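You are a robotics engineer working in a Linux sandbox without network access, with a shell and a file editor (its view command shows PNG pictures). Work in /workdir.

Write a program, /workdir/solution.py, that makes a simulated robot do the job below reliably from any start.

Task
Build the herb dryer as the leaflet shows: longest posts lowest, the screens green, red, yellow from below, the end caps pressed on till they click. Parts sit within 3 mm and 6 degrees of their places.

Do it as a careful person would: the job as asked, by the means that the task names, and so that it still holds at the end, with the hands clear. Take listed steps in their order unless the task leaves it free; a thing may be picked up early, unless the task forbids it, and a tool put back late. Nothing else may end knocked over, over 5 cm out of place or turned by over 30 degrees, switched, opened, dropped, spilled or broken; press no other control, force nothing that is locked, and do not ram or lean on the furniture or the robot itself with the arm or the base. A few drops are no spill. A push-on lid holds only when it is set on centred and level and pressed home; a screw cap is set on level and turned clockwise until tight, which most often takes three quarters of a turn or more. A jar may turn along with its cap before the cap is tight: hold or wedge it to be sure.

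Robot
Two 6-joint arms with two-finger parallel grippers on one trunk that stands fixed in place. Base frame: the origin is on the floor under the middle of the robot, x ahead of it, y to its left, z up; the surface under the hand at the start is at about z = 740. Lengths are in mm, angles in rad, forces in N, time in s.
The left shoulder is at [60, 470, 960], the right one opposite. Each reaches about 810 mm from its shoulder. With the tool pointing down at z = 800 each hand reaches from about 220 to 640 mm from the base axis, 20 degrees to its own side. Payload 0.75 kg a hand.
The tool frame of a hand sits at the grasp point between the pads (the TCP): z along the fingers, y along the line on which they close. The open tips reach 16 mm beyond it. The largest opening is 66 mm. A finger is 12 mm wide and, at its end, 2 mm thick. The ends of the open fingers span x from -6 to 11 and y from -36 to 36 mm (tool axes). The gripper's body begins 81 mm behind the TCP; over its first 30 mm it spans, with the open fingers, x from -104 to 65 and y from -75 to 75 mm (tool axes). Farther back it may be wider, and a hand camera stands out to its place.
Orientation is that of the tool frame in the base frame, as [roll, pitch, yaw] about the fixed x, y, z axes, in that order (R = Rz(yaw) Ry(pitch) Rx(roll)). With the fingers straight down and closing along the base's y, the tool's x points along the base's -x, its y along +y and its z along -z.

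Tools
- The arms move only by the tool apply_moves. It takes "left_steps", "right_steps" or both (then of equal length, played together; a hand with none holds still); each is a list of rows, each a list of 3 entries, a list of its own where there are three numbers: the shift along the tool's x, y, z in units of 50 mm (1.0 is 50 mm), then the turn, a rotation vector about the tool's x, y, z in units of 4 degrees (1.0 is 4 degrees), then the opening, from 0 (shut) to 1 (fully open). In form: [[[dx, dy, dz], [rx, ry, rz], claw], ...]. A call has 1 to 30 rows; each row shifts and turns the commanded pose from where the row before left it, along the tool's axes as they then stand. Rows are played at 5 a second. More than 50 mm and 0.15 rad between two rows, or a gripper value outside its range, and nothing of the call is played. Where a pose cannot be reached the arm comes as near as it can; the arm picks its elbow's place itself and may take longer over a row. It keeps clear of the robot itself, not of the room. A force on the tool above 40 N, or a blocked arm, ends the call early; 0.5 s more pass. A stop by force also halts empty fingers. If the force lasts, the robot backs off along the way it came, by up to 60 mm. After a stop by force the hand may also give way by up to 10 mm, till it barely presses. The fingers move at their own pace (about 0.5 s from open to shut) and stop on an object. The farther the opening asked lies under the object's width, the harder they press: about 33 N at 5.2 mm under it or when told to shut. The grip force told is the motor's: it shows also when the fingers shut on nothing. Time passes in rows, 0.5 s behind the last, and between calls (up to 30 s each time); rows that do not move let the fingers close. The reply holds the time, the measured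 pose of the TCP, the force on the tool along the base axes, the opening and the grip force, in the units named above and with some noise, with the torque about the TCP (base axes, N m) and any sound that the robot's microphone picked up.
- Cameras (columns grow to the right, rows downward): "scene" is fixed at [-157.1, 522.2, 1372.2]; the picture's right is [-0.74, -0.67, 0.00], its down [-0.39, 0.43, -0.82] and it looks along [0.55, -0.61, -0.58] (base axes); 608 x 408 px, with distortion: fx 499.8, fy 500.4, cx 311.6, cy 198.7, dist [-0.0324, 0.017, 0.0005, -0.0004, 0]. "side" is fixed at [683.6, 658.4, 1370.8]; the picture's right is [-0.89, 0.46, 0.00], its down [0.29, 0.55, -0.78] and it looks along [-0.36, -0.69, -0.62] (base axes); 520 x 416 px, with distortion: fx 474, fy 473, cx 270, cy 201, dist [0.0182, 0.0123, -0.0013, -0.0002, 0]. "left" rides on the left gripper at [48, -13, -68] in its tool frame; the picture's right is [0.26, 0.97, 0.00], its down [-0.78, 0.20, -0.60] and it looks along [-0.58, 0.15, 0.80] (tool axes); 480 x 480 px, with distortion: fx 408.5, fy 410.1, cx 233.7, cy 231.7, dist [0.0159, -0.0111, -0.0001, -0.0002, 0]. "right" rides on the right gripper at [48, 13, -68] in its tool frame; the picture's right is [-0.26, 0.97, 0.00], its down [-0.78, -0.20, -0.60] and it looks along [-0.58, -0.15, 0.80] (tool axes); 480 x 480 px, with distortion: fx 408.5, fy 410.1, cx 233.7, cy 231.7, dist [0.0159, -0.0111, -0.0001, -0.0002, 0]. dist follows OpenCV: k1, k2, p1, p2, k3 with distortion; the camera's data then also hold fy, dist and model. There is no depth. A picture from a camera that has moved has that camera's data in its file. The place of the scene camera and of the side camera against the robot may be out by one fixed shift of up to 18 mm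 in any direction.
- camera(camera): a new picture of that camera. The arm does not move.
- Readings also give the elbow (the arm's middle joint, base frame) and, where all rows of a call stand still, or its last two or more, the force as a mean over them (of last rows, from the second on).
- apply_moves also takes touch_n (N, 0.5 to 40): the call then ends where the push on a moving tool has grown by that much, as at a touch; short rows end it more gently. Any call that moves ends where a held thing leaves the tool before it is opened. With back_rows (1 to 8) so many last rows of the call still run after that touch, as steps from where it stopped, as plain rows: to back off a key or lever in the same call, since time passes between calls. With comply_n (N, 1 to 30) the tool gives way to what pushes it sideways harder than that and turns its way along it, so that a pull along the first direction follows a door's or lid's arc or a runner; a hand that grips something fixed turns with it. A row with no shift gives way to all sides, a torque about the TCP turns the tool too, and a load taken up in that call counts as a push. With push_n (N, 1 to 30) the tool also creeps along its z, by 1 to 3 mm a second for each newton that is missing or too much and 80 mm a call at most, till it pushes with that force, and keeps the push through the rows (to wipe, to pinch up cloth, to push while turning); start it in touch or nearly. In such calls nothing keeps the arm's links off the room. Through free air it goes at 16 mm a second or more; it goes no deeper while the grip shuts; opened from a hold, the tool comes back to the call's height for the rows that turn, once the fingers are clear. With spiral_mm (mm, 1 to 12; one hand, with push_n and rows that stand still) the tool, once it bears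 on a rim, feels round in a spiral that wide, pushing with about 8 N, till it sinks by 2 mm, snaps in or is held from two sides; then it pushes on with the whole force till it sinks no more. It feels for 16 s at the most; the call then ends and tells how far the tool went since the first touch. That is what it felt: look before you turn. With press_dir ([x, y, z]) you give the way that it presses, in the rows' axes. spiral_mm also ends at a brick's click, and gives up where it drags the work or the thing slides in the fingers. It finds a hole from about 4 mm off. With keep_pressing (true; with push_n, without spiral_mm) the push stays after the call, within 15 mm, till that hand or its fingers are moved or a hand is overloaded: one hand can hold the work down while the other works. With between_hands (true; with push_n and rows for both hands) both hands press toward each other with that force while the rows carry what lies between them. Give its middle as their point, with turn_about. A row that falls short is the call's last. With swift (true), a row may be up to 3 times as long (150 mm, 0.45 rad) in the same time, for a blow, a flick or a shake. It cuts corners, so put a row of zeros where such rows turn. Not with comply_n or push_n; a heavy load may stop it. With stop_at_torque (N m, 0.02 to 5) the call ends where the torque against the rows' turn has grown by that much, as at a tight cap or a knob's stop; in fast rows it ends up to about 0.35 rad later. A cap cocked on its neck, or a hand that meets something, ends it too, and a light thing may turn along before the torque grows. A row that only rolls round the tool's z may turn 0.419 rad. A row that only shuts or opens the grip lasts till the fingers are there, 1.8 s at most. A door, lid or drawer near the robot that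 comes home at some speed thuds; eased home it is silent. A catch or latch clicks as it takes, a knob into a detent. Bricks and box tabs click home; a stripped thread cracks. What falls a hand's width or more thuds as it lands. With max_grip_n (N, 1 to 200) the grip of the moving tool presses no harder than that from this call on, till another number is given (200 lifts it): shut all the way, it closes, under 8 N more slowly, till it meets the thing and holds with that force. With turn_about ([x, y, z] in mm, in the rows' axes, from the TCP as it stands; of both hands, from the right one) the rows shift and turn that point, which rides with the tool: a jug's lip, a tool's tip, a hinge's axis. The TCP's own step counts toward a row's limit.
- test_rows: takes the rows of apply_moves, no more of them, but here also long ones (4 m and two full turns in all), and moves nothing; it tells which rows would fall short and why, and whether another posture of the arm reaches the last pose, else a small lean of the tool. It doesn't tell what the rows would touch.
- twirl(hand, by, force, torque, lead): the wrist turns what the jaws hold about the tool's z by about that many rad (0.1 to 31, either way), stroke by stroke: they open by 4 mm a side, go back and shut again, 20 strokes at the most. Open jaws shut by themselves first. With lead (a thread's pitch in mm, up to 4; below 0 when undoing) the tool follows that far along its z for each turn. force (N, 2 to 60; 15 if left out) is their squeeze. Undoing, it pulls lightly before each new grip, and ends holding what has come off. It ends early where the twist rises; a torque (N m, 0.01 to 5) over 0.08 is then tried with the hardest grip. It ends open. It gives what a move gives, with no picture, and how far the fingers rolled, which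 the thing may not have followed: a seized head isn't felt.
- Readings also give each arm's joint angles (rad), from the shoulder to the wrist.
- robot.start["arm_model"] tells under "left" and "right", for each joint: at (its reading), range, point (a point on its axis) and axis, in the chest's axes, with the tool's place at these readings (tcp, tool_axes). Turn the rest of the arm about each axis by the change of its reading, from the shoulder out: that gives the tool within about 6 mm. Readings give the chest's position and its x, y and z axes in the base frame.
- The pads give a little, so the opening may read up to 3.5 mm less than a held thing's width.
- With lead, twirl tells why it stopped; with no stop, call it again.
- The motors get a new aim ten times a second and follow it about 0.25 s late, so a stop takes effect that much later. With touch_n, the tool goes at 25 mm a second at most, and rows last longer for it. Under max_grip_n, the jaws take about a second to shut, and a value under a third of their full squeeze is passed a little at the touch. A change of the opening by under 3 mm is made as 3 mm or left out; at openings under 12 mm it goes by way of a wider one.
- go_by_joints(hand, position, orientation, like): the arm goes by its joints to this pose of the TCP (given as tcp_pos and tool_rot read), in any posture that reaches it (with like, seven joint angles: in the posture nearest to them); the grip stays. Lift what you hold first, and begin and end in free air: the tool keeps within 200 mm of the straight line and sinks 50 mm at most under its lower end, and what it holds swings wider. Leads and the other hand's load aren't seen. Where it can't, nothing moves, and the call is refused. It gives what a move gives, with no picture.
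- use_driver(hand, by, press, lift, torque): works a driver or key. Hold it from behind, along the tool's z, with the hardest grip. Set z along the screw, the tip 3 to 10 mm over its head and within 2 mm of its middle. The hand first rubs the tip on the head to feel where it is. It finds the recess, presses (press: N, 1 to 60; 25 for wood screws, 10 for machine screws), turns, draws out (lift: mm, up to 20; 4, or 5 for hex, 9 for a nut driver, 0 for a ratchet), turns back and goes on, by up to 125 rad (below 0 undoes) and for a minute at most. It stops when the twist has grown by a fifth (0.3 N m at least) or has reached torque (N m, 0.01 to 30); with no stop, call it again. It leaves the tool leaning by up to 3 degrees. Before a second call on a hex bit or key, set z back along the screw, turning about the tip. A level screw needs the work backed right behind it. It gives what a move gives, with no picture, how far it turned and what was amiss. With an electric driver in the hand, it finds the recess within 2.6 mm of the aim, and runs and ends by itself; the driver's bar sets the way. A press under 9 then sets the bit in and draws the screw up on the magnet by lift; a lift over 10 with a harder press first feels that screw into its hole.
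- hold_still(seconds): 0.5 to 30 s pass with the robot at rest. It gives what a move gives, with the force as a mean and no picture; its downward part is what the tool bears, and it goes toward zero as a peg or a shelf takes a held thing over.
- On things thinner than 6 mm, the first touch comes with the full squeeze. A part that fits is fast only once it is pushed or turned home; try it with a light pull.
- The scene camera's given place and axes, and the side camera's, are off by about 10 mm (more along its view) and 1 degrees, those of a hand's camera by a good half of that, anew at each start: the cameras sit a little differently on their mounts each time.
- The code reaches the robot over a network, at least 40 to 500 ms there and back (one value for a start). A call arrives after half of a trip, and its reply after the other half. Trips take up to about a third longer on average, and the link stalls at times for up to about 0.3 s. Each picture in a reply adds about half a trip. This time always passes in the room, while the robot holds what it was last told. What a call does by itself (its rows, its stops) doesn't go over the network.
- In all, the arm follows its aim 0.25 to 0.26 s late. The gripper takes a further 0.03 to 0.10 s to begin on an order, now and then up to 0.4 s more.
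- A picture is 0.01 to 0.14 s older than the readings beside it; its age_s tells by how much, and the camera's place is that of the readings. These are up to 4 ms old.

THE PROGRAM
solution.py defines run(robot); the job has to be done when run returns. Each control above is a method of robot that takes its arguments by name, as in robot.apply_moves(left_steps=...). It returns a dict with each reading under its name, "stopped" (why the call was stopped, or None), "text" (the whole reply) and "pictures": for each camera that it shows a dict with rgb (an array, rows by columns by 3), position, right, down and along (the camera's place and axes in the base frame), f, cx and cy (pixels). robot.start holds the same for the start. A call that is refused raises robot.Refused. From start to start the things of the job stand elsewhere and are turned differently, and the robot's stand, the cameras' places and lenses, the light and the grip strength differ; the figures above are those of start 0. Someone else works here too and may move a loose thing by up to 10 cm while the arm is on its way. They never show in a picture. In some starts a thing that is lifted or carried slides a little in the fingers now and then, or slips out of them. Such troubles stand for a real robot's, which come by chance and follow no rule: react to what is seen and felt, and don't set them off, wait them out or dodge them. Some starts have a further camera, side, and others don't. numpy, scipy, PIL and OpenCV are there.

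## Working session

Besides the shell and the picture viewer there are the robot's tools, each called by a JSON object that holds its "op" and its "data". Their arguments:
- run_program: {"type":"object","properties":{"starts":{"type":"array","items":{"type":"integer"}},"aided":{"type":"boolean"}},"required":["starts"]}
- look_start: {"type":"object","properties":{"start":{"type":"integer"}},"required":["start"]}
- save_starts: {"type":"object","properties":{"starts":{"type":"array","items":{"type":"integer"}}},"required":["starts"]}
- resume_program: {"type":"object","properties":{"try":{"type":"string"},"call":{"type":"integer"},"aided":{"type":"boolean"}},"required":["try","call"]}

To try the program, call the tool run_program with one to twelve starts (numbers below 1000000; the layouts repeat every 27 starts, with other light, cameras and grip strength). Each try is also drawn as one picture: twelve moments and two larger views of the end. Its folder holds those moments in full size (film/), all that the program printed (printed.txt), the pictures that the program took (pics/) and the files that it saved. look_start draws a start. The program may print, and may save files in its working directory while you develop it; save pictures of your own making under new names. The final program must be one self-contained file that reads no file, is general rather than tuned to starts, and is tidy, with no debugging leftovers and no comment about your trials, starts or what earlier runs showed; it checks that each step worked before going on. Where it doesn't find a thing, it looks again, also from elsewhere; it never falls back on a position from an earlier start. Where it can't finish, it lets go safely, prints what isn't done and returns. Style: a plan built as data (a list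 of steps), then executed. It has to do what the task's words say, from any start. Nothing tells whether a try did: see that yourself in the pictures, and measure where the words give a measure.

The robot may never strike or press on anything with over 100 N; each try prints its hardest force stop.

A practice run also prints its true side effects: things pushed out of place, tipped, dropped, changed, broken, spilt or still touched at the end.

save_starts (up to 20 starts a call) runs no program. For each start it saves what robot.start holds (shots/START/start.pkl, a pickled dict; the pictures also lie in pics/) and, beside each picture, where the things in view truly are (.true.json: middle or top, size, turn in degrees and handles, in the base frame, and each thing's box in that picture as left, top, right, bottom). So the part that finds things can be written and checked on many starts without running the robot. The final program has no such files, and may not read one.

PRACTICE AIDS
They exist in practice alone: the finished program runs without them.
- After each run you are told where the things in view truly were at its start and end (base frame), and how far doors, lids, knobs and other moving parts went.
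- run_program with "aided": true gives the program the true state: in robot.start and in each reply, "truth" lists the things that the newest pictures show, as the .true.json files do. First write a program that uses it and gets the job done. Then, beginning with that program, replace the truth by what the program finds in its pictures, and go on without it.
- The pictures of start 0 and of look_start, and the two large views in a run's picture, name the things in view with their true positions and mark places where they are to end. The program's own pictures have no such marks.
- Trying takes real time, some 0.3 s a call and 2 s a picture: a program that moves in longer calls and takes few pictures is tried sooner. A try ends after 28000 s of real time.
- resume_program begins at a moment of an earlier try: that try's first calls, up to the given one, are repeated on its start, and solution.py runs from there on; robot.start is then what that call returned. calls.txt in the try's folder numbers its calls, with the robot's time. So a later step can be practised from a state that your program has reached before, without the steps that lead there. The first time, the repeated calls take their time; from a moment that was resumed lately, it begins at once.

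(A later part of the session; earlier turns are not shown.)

View /workdir/v/a.png

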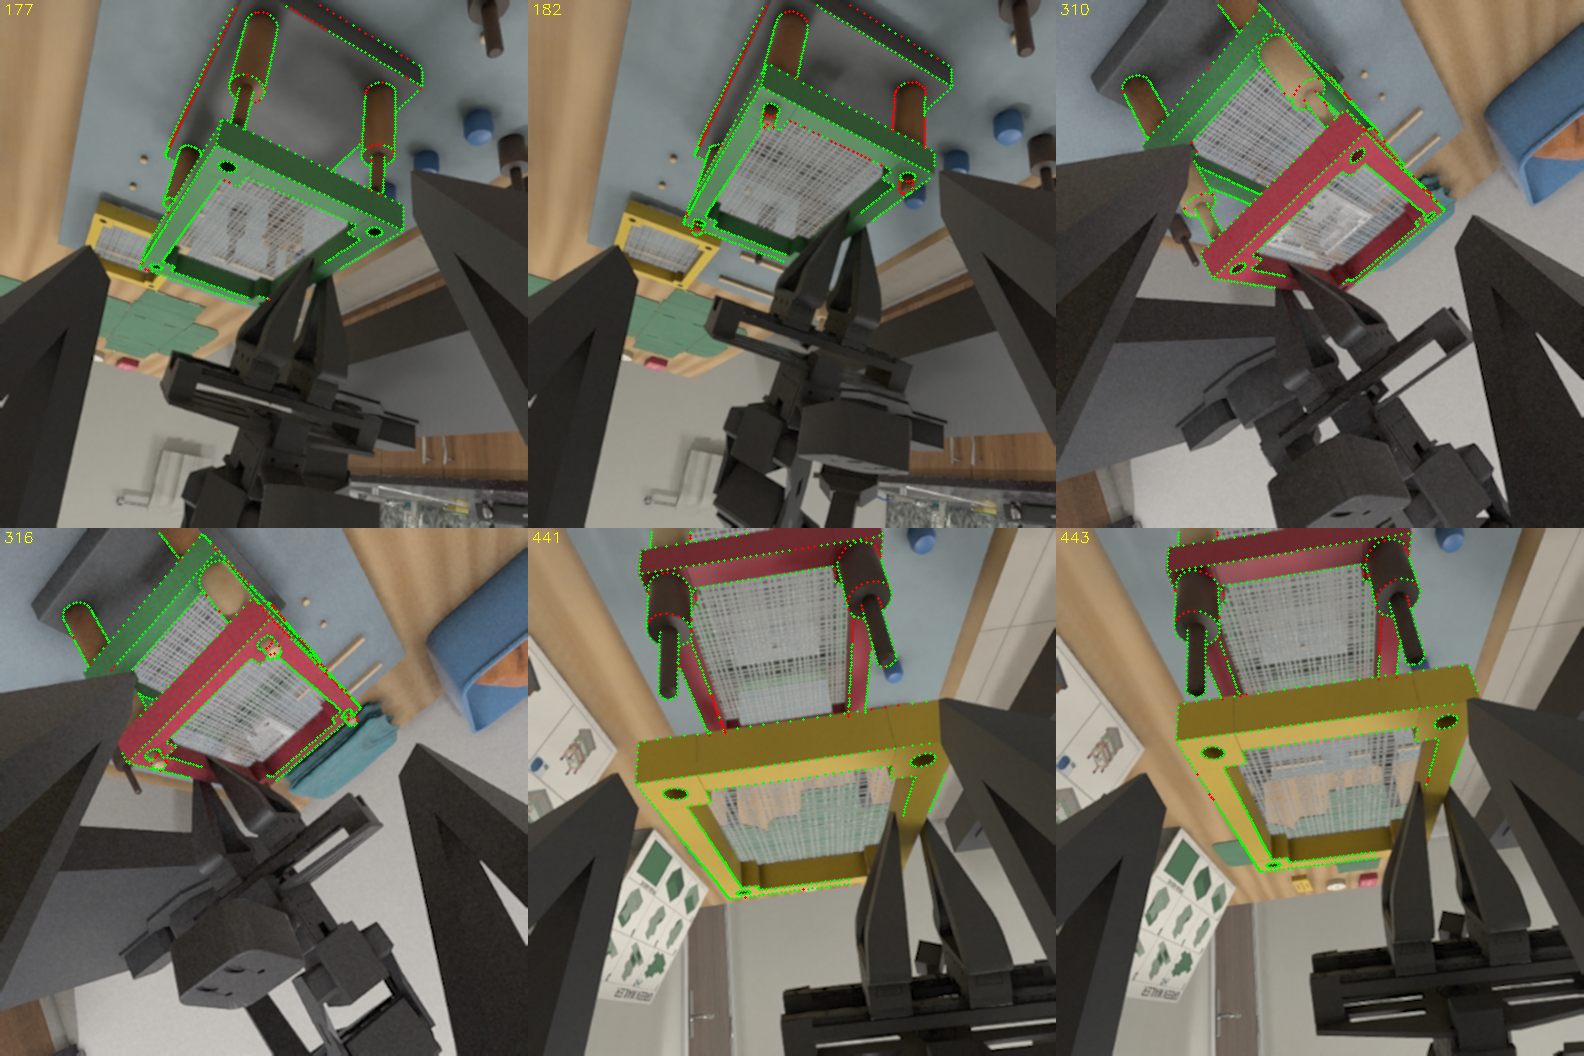

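```bash
cd /workdir; ls mod exp; wc -l mod/* exp/*; cat build.sh
```

```text
exp:
base.py
cal_data.py
common.py
e2.py
e3.py
e4.py
e5.py
e6.py
e7.py
v1.py

mod:
a_geom.py
a_shapes.py
b_kit.py
c_arm.py
d_vision.py
d_xcalib.py
e_plan.py
f_site.py
g_hand.py
  139 mod/a_geom.py
  103 mod/a_shapes.py
  151 mod/b_kit.py
  146 mod/c_arm.py
  161 mod/d_vision.py
  129 mod/d_xcalib.py
   83 mod/e_plan.py
   54 mod/f_site.py
  216 mod/g_hand.py
   34 exp/base.py
   10 exp/cal_data.py
   44 exp/common.py
   46 exp/e2.py
   18 exp/e3.py
   10 exp/e4.py
   48 exp/e5.py
   20 exp/e6.py
   59 exp/e7.py
    5 exp/v1.py
 1476 total
#!/bin/bash
# build.sh [experiment file]
cd /workdir
if [ -n "$1" ]; then cat $(ls mod/*.py | grep -v z_) exp/common.py "$@" > solution.py; else cat mod/*.py > solution.py; fi
python -c "import ast;ast.parse(open('solution.py').read())"
```

```bash
cd /workdir; cat mod/a_geom.py mod/a_shapes.py mod/b_kit.py mod/c_arm.py
```

```text
"""Builds the herb dryer: posts, screens, cover and end caps, stacked as on the leaflet.

The hand cameras first calibrate both arms on the base plate and find the parts. The plan is a
list of steps; for each one a part is chosen, looked at, gripped, measured in the hand, set on its
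pins and looked at again. Lengths are in mm, angles in rad; poses are 4 x 4 matrices.
"""
from collections import namedtuple
from itertools import product

import cv2
import numpy as np
from scipy.optimize import least_squares
from scipy.spatial.transform import Rotation


# ---------------------------------------------------------------- poses

UP = np.array([0.0, 0.0, 1.0])


def unit(v):
    v = np.asarray(v, float)
    return v / (np.linalg.norm(v, axis=-1, keepdims=True) + 1e-12)


def rot(v):
    return Rotation.from_rotvec(np.array(v, float)).as_matrix()


def rotvec(R):
    return Rotation.from_matrix(np.array(R, float)).as_rotvec()


def turn(axis, angle):
    """Rotation(s) about the x, y or z axis (0, 1, 2)."""
    c, s = np.cos(angle), np.sin(angle)
    i, j = (axis + 1) % 3, (axis + 2) % 3
    R = np.zeros(np.shape(angle) + (3, 3))
    R[..., axis, axis] = 1
    R[..., i, i], R[..., i, j], R[..., j, i], R[..., j, j] = c, -s, s, c
    return R


def frame(R=np.eye(3), p=(0, 0, 0)):
    T = np.zeros(np.broadcast_shapes(np.shape(R)[:-2], np.shape(p)[:-1]) + (4, 4))
    T[..., :3, :3], T[..., :3, 3], T[..., 3, 3] = R, p, 1
    return T


def inv(T):
    R = np.swapaxes(T[..., :3, :3], -1, -2)
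    return frame(R, -(R @ T[..., :3, 3:])[..., 0])


def apply(T, points):
    """Points (n, 3) carried by one pose, or by each of many."""
    moved = np.asarray(points, float) @ np.swapaxes(T[..., :3, :3], -1, -2)
    return moved + (T[:3, 3] if T.ndim == 2 else T[..., None, :3, 3])


def shifted(T, by):
    return frame(T[..., :3, :3], T[..., :3, 3] + by)


def nudge(x):
    """The pose of a small motion (turn, shift)."""
    return frame(rot(x[..., :3]), x[..., 3:])


def between(A, B):
    """The small motion (turn, shift) from A to B, in A's axes."""
    D = inv(A) @ B
    return np.concatenate([rotvec(D[..., :3, :3]), D[..., :3, 3]], -1)


def motion(A, B):
    """The small motion (turn, shift) from A to B, along the base axes."""
    return np.concatenate([rotvec(B[..., :3, :3] @ A[:3, :3].T), B[..., :3, 3] - A[:3, 3]], -1)


def distance(a, b=0):
    return np.linalg.norm(np.asarray(a) - b, axis=-1)


# ---------------------------------------------------------------- kinematics

SIDE = {"left": 1, "right": -1}
SHOULDER = {hand: np.array([60.0, 470 * side, 960]) for hand, side in SIDE.items()}
READING_SIGNS = {"left": np.array([-1, 1, 1, -1, 1, -1]), "right": np.ones(6)}
UPPER_ARM, FOREARM, HAND = np.array([59.55, 0, 300]), 300.0, 199.75
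JOINT_LOW = np.array([-3.054, -1.815, 0.035, -3.054, -1.8326, -3.054])
JOINT_HIGH = np.array([3.054, 1.2217, 3.107, 3.054, 2.199, 3.054])
FLANGE = turn(1, np.pi / 2)


def links(hand, q):
    """Elbow, wrist and tool pose for joint angles (..., 6)."""
    waist = turn(2, q[..., 0])
    elbow = SHOULDER[hand] + waist @ turn(1, q[..., 1]) @ UPPER_ARM
    forearm = waist @ turn(1, q[..., 1] + q[..., 2] - np.pi / 2)
    wrist = elbow + FOREARM * forearm[..., 0]
    R = forearm @ turn(0, q[..., 3]) @ turn(1, q[..., 4]) @ turn(0, q[..., 5]) @ FLANGE
    return elbow, wrist, frame(R, wrist + HAND * R[..., 2])


def forward(hand, q):
    return links(hand, q)[2]


def inverse(hand, T, bend=1):
    """Joint angles for tool poses, with the wrist bent one way or the other; NaN out of reach."""
    w = T[..., :3, 3] - HAND * T[..., :3, 2] - SHOULDER[hand]
    radius, span, upper = np.hypot(w[..., 0], w[..., 1]), distance(w), distance(UPPER_ARM)
    cosine = (upper ** 2 + span ** 2 - FOREARM ** 2) / (2 * upper * span)
    lean = np.arctan2(radius, w[..., 2]) - np.arccos(np.where(np.abs(cosine) < 0.999, cosine, np.nan))
    waist = np.arctan2(w[..., 1], w[..., 0])
    shoulder = lean - np.arctan2(UPPER_ARM[0], UPPER_ARM[2])
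    pitch = np.arctan2(upper * np.cos(lean) - w[..., 2], radius - upper * np.sin(lean))
    M = turn(1, -pitch) @ turn(2, -waist) @ T[..., :3, :3] @ FLANGE.T
    return np.stack([waist, shoulder, pitch + np.pi / 2 - shoulder,
                     np.arctan2(bend * M[..., 1, 0], -bend * M[..., 2, 0]),
                     bend * np.arccos(np.clip(M[..., 0, 0], -1, 1)),
                     np.arctan2(bend * M[..., 0, 1], bend * M[..., 0, 2])], -1)


def nearest_inverse(hand, T, near):
    first, second = inverse(hand, T, 1), inverse(hand, T, -1)
    return np.where((distance(first, near) <= distance(second, near))[..., None], first, second)


def joint_margin(q):
    """How far the joints are from their limits; below zero beyond them."""
    return np.nan_to_num(np.minimum(q - JOINT_LOW, JOINT_HIGH - q).min(-1), nan=-1)


def jacobian(hand, q, held=np.eye(4)):
    """Turn and shift along the base axes, for each joint's motion, of a pose that rides on the tool."""
    T, moved = forward(hand, q) @ held, forward(hand, q + 1e-5 * np.eye(6)) @ held
    return motion(T, moved).T / 1e-5


# ---------------------------------------------------------------- solids and outlines

Outline = namedtuple("Outline", "points tangents")
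Solid = namedtuple("Solid", "pose half round")


def box(low, high):
    low, high = np.array(low, float), np.array(high, float)
    return Solid(frame(p=(low + high) / 2), np.abs(high - low) / 2, False)


def cylinder(radius, bottom, top, at=(0, 0, 0)):
    return Solid(frame(p=at + UP * (bottom + top) / 2), np.array([radius, radius, (top - bottom) / 2]), True)


def moved_solids(T, solids):
    return [solid._replace(pose=T @ solid.pose) for solid in solids]


def gap_to(solid, points):
    """Signed distance of points from a solid."""
    p = np.abs(apply(inv(solid.pose), points))
    if solid.round:
        excess = np.stack([np.hypot(p[:, 0], p[:, 1]), p[:, 2]], -1) - solid.half[1:]
    else:
        excess = p - solid.half
    return distance(np.maximum(excess, 0)) + np.minimum(excess.max(-1), 0)


def joined(outlines):
    return Outline(*(np.vstack(column) for column in zip(*outlines)))


def carried(T, outline):
    return Outline(apply(T, outline.points), outline.tangents @ T[:3, :3].T)


def chosen(outline, which):
    return Outline(outline.points[which], outline.tangents[which])


def edge(a, b, step):
    a, b = np.array(a, float), np.array(b, float)
    count = max(int(distance(a, b) / step + 0.5), 1)
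    return Outline(a + (np.arange(count)[:, None] + 0.5) / count * (b - a), np.tile(unit(b - a), (count, 1)))


def arc(radius, z, angles, at=(0, 0, 0)):
    c, s = np.cos(angles), np.sin(angles)
    return Outline(np.c_[radius * c, radius * s, z + 0 * c] + at, np.c_[-s, c, 0 * c])


def ring_angles(radius, step):
    count = max(8, int(2 * np.pi * radius / step))
    return (np.arange(count) + 0.5) * 2 * np.pi / count


def rectangle(a, b, z, step):
    corners = [(a, b, z), (-a, b, z), (-a, -b, z), (a, -b, z)]
    return [edge(p, q, step) for p, q in zip(corners, corners[1:] + corners[:1])]


def block_edges(a, b, bottom, top):
    upright = [edge((s * a, t * b, bottom), (s * a, t * b, top), 3) for s in (1, -1) for t in (1, -1)]
    return rectangle(a, b, top, 3) + rectangle(a, b, bottom, 5) + upright


def turned_outline(profile, eye, step):
    """The silhouette and the sharp rims of a solid of revolution, as seen from `eye`."""
    away, facing = np.hypot(eye[0], eye[1]) + 1e-9, np.arctan2(eye[1], eye[0])
    slopes, parts = np.diff(profile, axis=0), []
    for (r, z), (dr, dz) in zip(profile, slopes):
        cosine = (r + dr / dz * (eye[2] - z)) / away if dz > 0 else 1
        if abs(cosine) < 1:
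            for angle in facing + np.arccos(cosine) * np.array([1, -1]):
                out = np.array([np.cos(angle), np.sin(angle), 0])
                parts.append(edge(r * out + z * UP, (r + dr) * out + (z + dz) * UP, step))
    for (r, z), below, above in zip(profile[1:], slopes, slopes[1:]):
        angles = ring_angles(r, step)
        lower, upper = (dz * (away * np.cos(angles) - r) > dr * (eye[2] - z) for dr, dz in (below, above))
        if below[0] * above[1] > below[1] * above[0]:
            parts.append(arc(r, z, facing + angles[(lower | upper) if below @ above == 0 else (lower != upper)]))
    return joined(parts)


def hidden(eye, points, solids):
    """Which points lie behind one of the solids."""
    behind = np.zeros(len(points), bool)
    for solid in solids:
        T, half = inv(solid.pose), solid.half - 0.3
        start = apply(T, eye)
        ray = apply(T, points) - start + 1e-9
        ends = (np.array([-half, half])[:, None] - start) / ray
        enter, leave = ends.min(0), ends.max(0)
        if solid.round:
            square = (ray[:, :2] ** 2).sum(1)
            middle = -(ray[:, :2] @ start[:2]) / square
            spread = np.sqrt(np.maximum(middle ** 2 - (start[:2] @ start[:2] - half[0] ** 2) / square, 0))
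            enter[:, :2], leave[:, :2] = (middle - spread)[:, None], (middle + spread)[:, None]
        behind |= np.maximum(enter.max(1), 0) < np.minimum(leave.min(1), 1)
    return behind


# ---------------------------------------------------------------- the kit and the gripper

TABLE, MAT, SLATS, PLATE_TOP = 740.0, 752.0, 760.0, 772.0
CORNERS = np.array([[46.0, 70, 0], [46, -70, 0], [-46, 70, 0], [-46, -70, 0]])
POST_RADIUS, PIN_RADIUS, HOLE_RADIUS, CHAMFER, STUD_HEIGHT = 10.0, 4.0, 4.5, 1.5, 10.5
BEVEL = 0.4     # edges are eased, so they show this far inside

Grasps = namedtuple("Grasps", "pose width opening cost")


def balls(xs, ys, zs, radius):
    return np.array(list(product(xs, ys, zs, [radius])), float)


def gripper_balls(hand):
    """Balls (x, y, z, radius) that cover the shut gripper, and the way each moves as it opens."""
    finger = [balls([-1, 4, 9], [0, 2], [16], 0)]
    for z in (12, 7, 1, -6, -14, -23, -33, -44, -56, -68):
        back = min(16 - z, 66)
        radius = 1 + 0.14 * back
        low, high = -1 - 0.44 * back + radius, 9 + 0.31 * back - radius
        finger.append(balls(np.linspace(low, high, 4), [0.08 * back + radius], [z], radius))
    finger = np.vstack(finger)
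    body = np.vstack([balls([-7, 9], np.linspace(-64, 64, 9), [-85], 14),
                      balls([52], [-14 * SIDE[hand]], [-80, -98], 16),
                      balls([30], [-7 * SIDE[hand]], [-98], 16),
                      balls([-96, -76, -56], [-12, 12], [-108, -124], 17),
                      balls([0], [0], [-130, -160, -200], 43)])
    opens = np.repeat([0.5, -0.5, 0], [len(finger), len(finger), len(body)])
    return np.vstack([finger, finger * [1, -1, 1, 1], body]), opens


def pinch(point, along, tilt, flip, depth):
    """Tool pose that grips `point`, leaning by `tilt` toward `along`, the tips `depth` past it."""
    z = np.sin(tilt) * np.asarray(along, float) - np.cos(tilt) * UP
    y = flip * np.cross(UP, along)
    R = np.stack([np.cross(y, z), y, z], -1)
    return frame(R, point - R @ [3.5, 0, 16 - depth])


def grasp_table(rows):
    return Grasps(*(np.array(column) for column in zip(*rows)))


class Turned:
    """A part that is round about its z axis: a post or a cap. The origin is under its foot."""
    round = True

    def __init__(self, name, profile, seat):
        self.name, self.profile, self.seat = name, np.array(profile, float), seat
        self.radius, self.height = self.profile.max(0)
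        self.solids = [cylinder(min(r, next_r), z, next_z)
                       for (r, z), (next_r, next_z) in zip(profile, profile[1:]) if next_z > z]
        heights = np.linspace(self.radius - 2, seat - self.radius + 2, 4)
        ring = np.linspace(0, 2 * np.pi, 8, endpoint=False)
        self.balls = np.vstack([balls([0], [0], heights, self.radius - 2)]
                               + [balls([self.radius * np.cos(a)], [self.radius * np.sin(a)], [0, seat], 0)
                                  for a in ring])
        if self.height > seat + 1:
            self.balls = np.vstack([self.balls, balls([0], [0], np.linspace(seat, self.height - 4, 4), 4)])

    def outline(self, eye):
        whole = turned_outline(self.profile, eye, np.clip(distance(eye) / 90, 1, 2.5))
        return chosen(whole, ~hidden(eye, whole.points, self.solids))

    def grasps(self, lying):
        """Ways to hold it, up to a turn about its axis."""
        if self.height < self.seat + 1:
            places = [(z, self.radius, cost) for z, cost in ((9, 0), (11.5, 0.4))]
        else:
            places = [(self.seat - 11, self.radius, 0), (self.seat - 6, self.radius, 0.5)]
            places += [(self.seat + 14, PIN_RADIUS, 1.5)] * lying
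        depths = [(10, 0), (6, 0.6)] + [(3, 2), (0, 5)] * lying
        gaps = [(9, 0), (6, 0.5)] + [(4, 1.2)] * lying
        tilts = np.radians(np.arange(10, 151 if lying else 71, 10))
        return grasp_table([(pinch(z * UP, (1, 0, 0), tilt, flip, depth), 2 * r, 2 * (r + gap), a + b + c)
                            for (z, r, a), (depth, b), (gap, c), tilt, flip
                            in product(places, depths, gaps, tilts, (1, -1)) if depth > 0 or r > PIN_RADIUS])


class Frame:
    """A screen or the cover. The origin is under its middle, its long sides run along y."""
    round = False
    half = np.array([57.0, 81.0])

    def __init__(self, name, seat, handle=False):
        self.name, self.seat, self.handle = name, seat, handle
        self.height = seat + 18 * handle
        (a, b), signs = self.half, (1, -1)
        self.solids = ([box((s * a, -b, 0), (s * (a - 12), b, seat)) for s in signs]
                       + [box((-a, s * b, 0), (a, s * (b - 12), seat)) for s in signs]
                       + [box((s * a, t * b, 0), (s * (a - 22), t * (b - 22), seat)) for s in signs for t in signs]
                       + [box((-a, -b, 0), (a, b, 1.5))])
        top = seat - BEVEL / 2
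        lines = block_edges(a, b, BEVEL / 2, top) + [arc(HOLE_RADIUS, top, ring_angles(HOLE_RADIUS, 2), c) for c in CORNERS]
        for s, t in product(signs, signs):
            rim = np.array([(a - 12, 8 * handle), (a - 12, b - 22), (a - 22, b - 22), (a - 22, b - 12), (0, b - 12)])
            rim = np.c_[rim * [s, t], np.full(5, top)]
            lines += [edge(p, q, 3) for p, q in zip(rim, rim[1:])]
        if handle:
            self.solids += [box((-a, -8, 0), (a, 8, seat)), box((-22, -6, seat), (22, 6, self.height))]
            lines += block_edges(22, 6, seat, self.height)
        self.lines = joined(lines)
        r = min(seat / 2, 6)
        self.balls = np.vstack([balls(np.linspace(r - a, a - r, 8), np.linspace(r - b, b - r, 11), [r], r),
                                balls([-a, a], [-b, b], [0, seat], 0)])

    def outline(self, eye):
        return chosen(self.lines, ~hidden(eye, self.lines.points, self.solids))

    def grasps(self, lying=False):
        """Ways to hold it: a screen by a wall, the cover by its handle."""
        x, y = np.eye(3)[:2]
        if self.handle:
            places = [((0, 0, self.seat + 10), x, 12, 0), ((0, 0, self.seat + 10), y, 44, 2)]
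        else:
            places = [(s * 51 * x + t * y + 11 * UP, y, 12, abs(t) / 12) for s in (1, -1) for t in range(-30, 31, 10)]
            places += [(s * 75 * y + t * x + 11 * UP, x, 12, 1 + abs(t) / 10) for s in (1, -1) for t in (-10, 0, 10)]
        rows = []
        for (point, along, width, cost), tilt, flip in product(places, np.radians(np.arange(-65, 66, 5)), (1, -1)):
            T = pinch(np.array(point, float), along, tilt, flip, 8)
            tips = apply(T, [[-1, 0, 16], [9, 0, 16]])[:, 2].min()
            rows.append((shifted(T, (point[2] - 6.5 - tips) * UP), width, width + 18, cost))
        return grasp_table(rows)


class Plate:
    """The base plate with its studs. The origin is in the middle of its top."""
    name = "base plate"
    half = np.array([64.8, 89.6])
    stud = np.array([(0, 0), (3.8, 0), (3.8, STUD_HEIGHT - CHAMFER), (3.8 - CHAMFER, STUD_HEIGHT), (0, STUD_HEIGHT)])
    solids = [box((*-half, MAT - PLATE_TOP), (*half, -BEVEL))] + [cylinder(3.8, 0, STUD_HEIGHT - CHAMFER, c) for c in CORNERS]
    lines = joined(block_edges(*half, MAT - PLATE_TOP + BEVEL, -BEVEL))

    def outline(self, eye):
        whole = joined([self.lines] + [carried(frame(p=c), turned_outline(self.stud, eye - c, 1.2)) for c in CORNERS])
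        return chosen(whole, ~hidden(eye, whole.points, self.solids))


def post(name, body, length):
    return Turned(name, [(0, BEVEL), (POST_RADIUS, BEVEL), (POST_RADIUS, body - BEVEL), (PIN_RADIUS, body - BEVEL),
                         (PIN_RADIUS, length - CHAMFER), (PIN_RADIUS - CHAMFER, length), (0, length)], body)


PLATE = Plate()
LONG, MEDIUM, SHORT = post("long post", 56, 84), post("medium post", 42, 70), post("short post", 28, 65)
CAP = Turned("end cap", [(0, BEVEL), (10.45, BEVEL), (10.45, 13.4), (8.1, 19), (0, 19)], 19)
GREEN, RED, YELLOW = Frame("green screen", 18), Frame("red screen", 18), Frame("yellow screen", 18)
COVER = Frame("muslin cover", 9, handle=True)


# ---------------------------------------------------------------- one arm

FULL_OPENING = 66.0
LAG = np.array([[-2, 7, -3, -3, -1, -3], [3, 50, 13, 3, 6, 3]]) / 1000     # reading less aim: rising, falling
FINE = np.array([0.5, 0.5, 0.7, 2, 1.5, 3]) / 1000                         # joint errors not worth a move
DOUBT = np.array([[1, 2, 3, 2, 3, 3], [1.5, 6, 5, 3, 3.5, 3]]) / 1000      # scatter of a step: onward, reversed
SUBSETS = np.array(list(product((0, 1), repeat=6))[1:])


class Trouble(Exception):
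    """A step did not go as planned."""


class Arm:
    """Moves one arm along joint paths, making up for its friction and for the errors of its readings."""

    def __init__(self, robot, hand):
        self.robot, self.hand = robot, hand
        self.offsets, self.base = np.zeros(6), np.zeros(3)
        self.lag, self.way = LAG.copy(), np.zeros(6)
        self.opening = FULL_OPENING
        self.note(robot.start)
        self.aim, self.aim_known = self.q.copy(), False

    def note(self, reply):
        hand = self.hand
        self.read(frame(Rotation.from_euler("xyz", reply[hand + "_tool_rot"]).as_matrix(), reply[hand + "_tcp_pos"]),
                  np.delete(reply[hand + "_joint angles"], 2) * READING_SIGNS[hand])
        self.force = np.array(reply[hand + "_contact_force"])
        self.width = reply[hand + "_grip_width"]
        self.reply = reply

    def read(self, reading, q):
        """Takes the joint angles near q that give the tool's pose as it is read."""
        weights = np.array([300, 300, 300, 10, 10, 10])
        A = np.vstack([weights[:, None] * jacobian(self.hand, q), 100 * np.eye(6)])
        error = np.r_[weights * motion(forward(self.hand, q), reading), np.zeros(6)]
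        self.reading, self.q = reading, q + np.linalg.lstsq(A, error, rcond=None)[0]

    def pose(self, q=None):
        """Where the tool truly is at these readings."""
        return shifted(forward(self.hand, (self.q if q is None else q) + self.offsets), self.base)

    def solve(self, T, bend):
        """The readings at which the tool is truly at T."""
        return inverse(self.hand, shifted(T, -self.base), bend) - self.offsets

    def solve_near(self, T, q=None):
        near = (self.q if q is None else q) + self.offsets
        return nearest_inverse(self.hand, shifted(T, -self.base), near) - self.offsets

    def lags(self, q):
        """Reading less aim, rising and falling; the shoulder's grows with the reach."""
        reach = distance(links(self.hand, q)[1][:2], SHOULDER[self.hand][:2]) - 450
        return self.lag + np.outer([1.5e-5, 1e-4], [0, reach, 0, 0, 0, 0])

    def aims_for(self, path):
        """Aims that lead the joints through the path, and which joints move."""
        at, aim, moved, aims = self.q, self.aim, np.zeros(6, bool), []
        for q in path:
            moves = np.abs(q - at) > FINE
            self.way, moved = np.where(moves, np.sign(q - at), self.way), moved | moves
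            lag = np.where(self.way > 0, *self.lags(q))
            if not aims and len(path) > 1:
                aims.append(np.where(moves, at - lag, aim))
            aim, at = np.where(moves, q - lag, aim), np.where(moves, q, at)
            aims.append(aim)
        return list(np.clip(aims, JOINT_LOW + 0.005, JOINT_HIGH - 0.005)), moved

    def learn_lag(self, moved):
        surprise = self.q - self.aim - self.lags(self.q)
        self.lag += 0.5 * np.clip(surprise, -0.02, 0.02) * (moved & (self.way == [[1], [-1]]))

    def play(self, aims, **options):
        """Sends rows that lead through the aims; returns why the robot stopped, if it did."""
        fine = [self.aim]
        for aim in aims:
            step = between(forward(self.hand, fine[-1]), forward(self.hand, aim))
            count = int(max(distance(step[3:]) / 44, distance(step[:3]) / 0.13)) + 1
            fine += list(np.linspace(fine[-1], aim, count + 1)[1:])
        poses, claw = forward(self.hand, np.array(fine)), float(self.opening / FULL_OPENING)
        rows = [[(step[3:] / 50).tolist(), (np.degrees(step[:3]) / 4).tolist(), claw]
                for step in between(poses[:-1], poses[1:])]
        for first in range(0, len(rows), 30):
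            self.note(self.robot.apply_moves(**{self.hand + "_steps": rows[first:first + 30]}, **options))
            if self.reply["stopped"]:
                break
        self.aim = aims[-1]
        if self.reply["stopped"] or "push_n" in options:
            self.aim, self.aim_known = self.q - self.lags(self.q).mean(0), False
        return self.reply["stopped"]

    def follow(self, path, free=True, **options):
        """Goes through the joint path; in free air it learns the lag from where the joints end."""
        aims, moved = self.aims_for(path)
        stopped = self.play(aims, **options)
        if free and self.aim_known:
            self.learn_lag(moved)
        return stopped

    def line(self, T, step=20.0):
        """The joint path on which the tool goes straight to T; near the wrist's dead point its turn gives way."""
        start, weights = self.pose(), np.array([100, 100, 100, 1, 1, 1])
        change = motion(start, T)
        count = int(min(max(distance(change[3:]) / step, distance(change[:3]) / 0.06), 25)) + 1
        path = [self.q]
        for part in np.arange(1, count + 1)[:, None] / count * change:
            goal, q = frame(rot(part[:3]) @ start[:3, :3], start[:3, 3] + part[3:]), path[-1]
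            for _ in range(3):
                A = np.vstack([weights[:, None] * jacobian(self.hand, q + self.offsets), 5 * np.eye(6)])
                error = np.r_[weights * motion(self.pose(q), goal), 5 * (path[-1] - q)]
                q = np.clip(q + np.linalg.lstsq(A, error, rcond=None)[0], JOINT_LOW, JOINT_HIGH)
            if distance(weights * motion(self.pose(q), goal)) > 6 or np.abs(q - path[-1]).max() > 0.5:
                raise Trouble("out of reach")
            path.append(q)
        return path[1:]

    def go(self, T, step=20.0, **options):
        return self.follow(self.line(T, step), **options)

    def trim(self, held, goal, weights, **options):
        """A small move of a pose that rides on the tool toward its goal, by the joints that follow best."""
        error = weights * motion(self.pose() @ held, goal)
        J = weights[:, None] * jacobian(self.hand, self.q + self.offsets, held)
        A = J * SUBSETS[:, None]
        moves = np.linalg.solve(A.transpose(0, 2, 1) @ A + 20 * np.eye(6), (error @ A)[..., None])[..., 0]
        doubt = np.where(np.sign(moves) == self.way, *DOUBT) * SUBSETS * distance(J.T)
        best = np.argmin(((moves @ J.T - error) ** 2 + 0.5 * doubt ** 2).sum(1))
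        return self.follow([self.q + moves[best]], **options)

    def swing(self, q):
        """Goes by the joints through free air."""
        aim = self.aims_for([q])[0][0]
        T = forward(self.hand, aim)
        self.note(self.robot.go_by_joints(
            hand=self.hand, position=T[:3, 3].tolist(),
            orientation=Rotation.from_matrix(T[:3, :3]).as_euler("xyz").tolist(),
            like=np.insert(aim * READING_SIGNS[self.hand], 2, 0).tolist()))
        self.aim, self.aim_known = aim, not self.reply["stopped"]
        return self.reply["stopped"]

    def grip(self, opening, **options):
        self.opening = opening
        return self.play([self.aim] * 2, **options)
```

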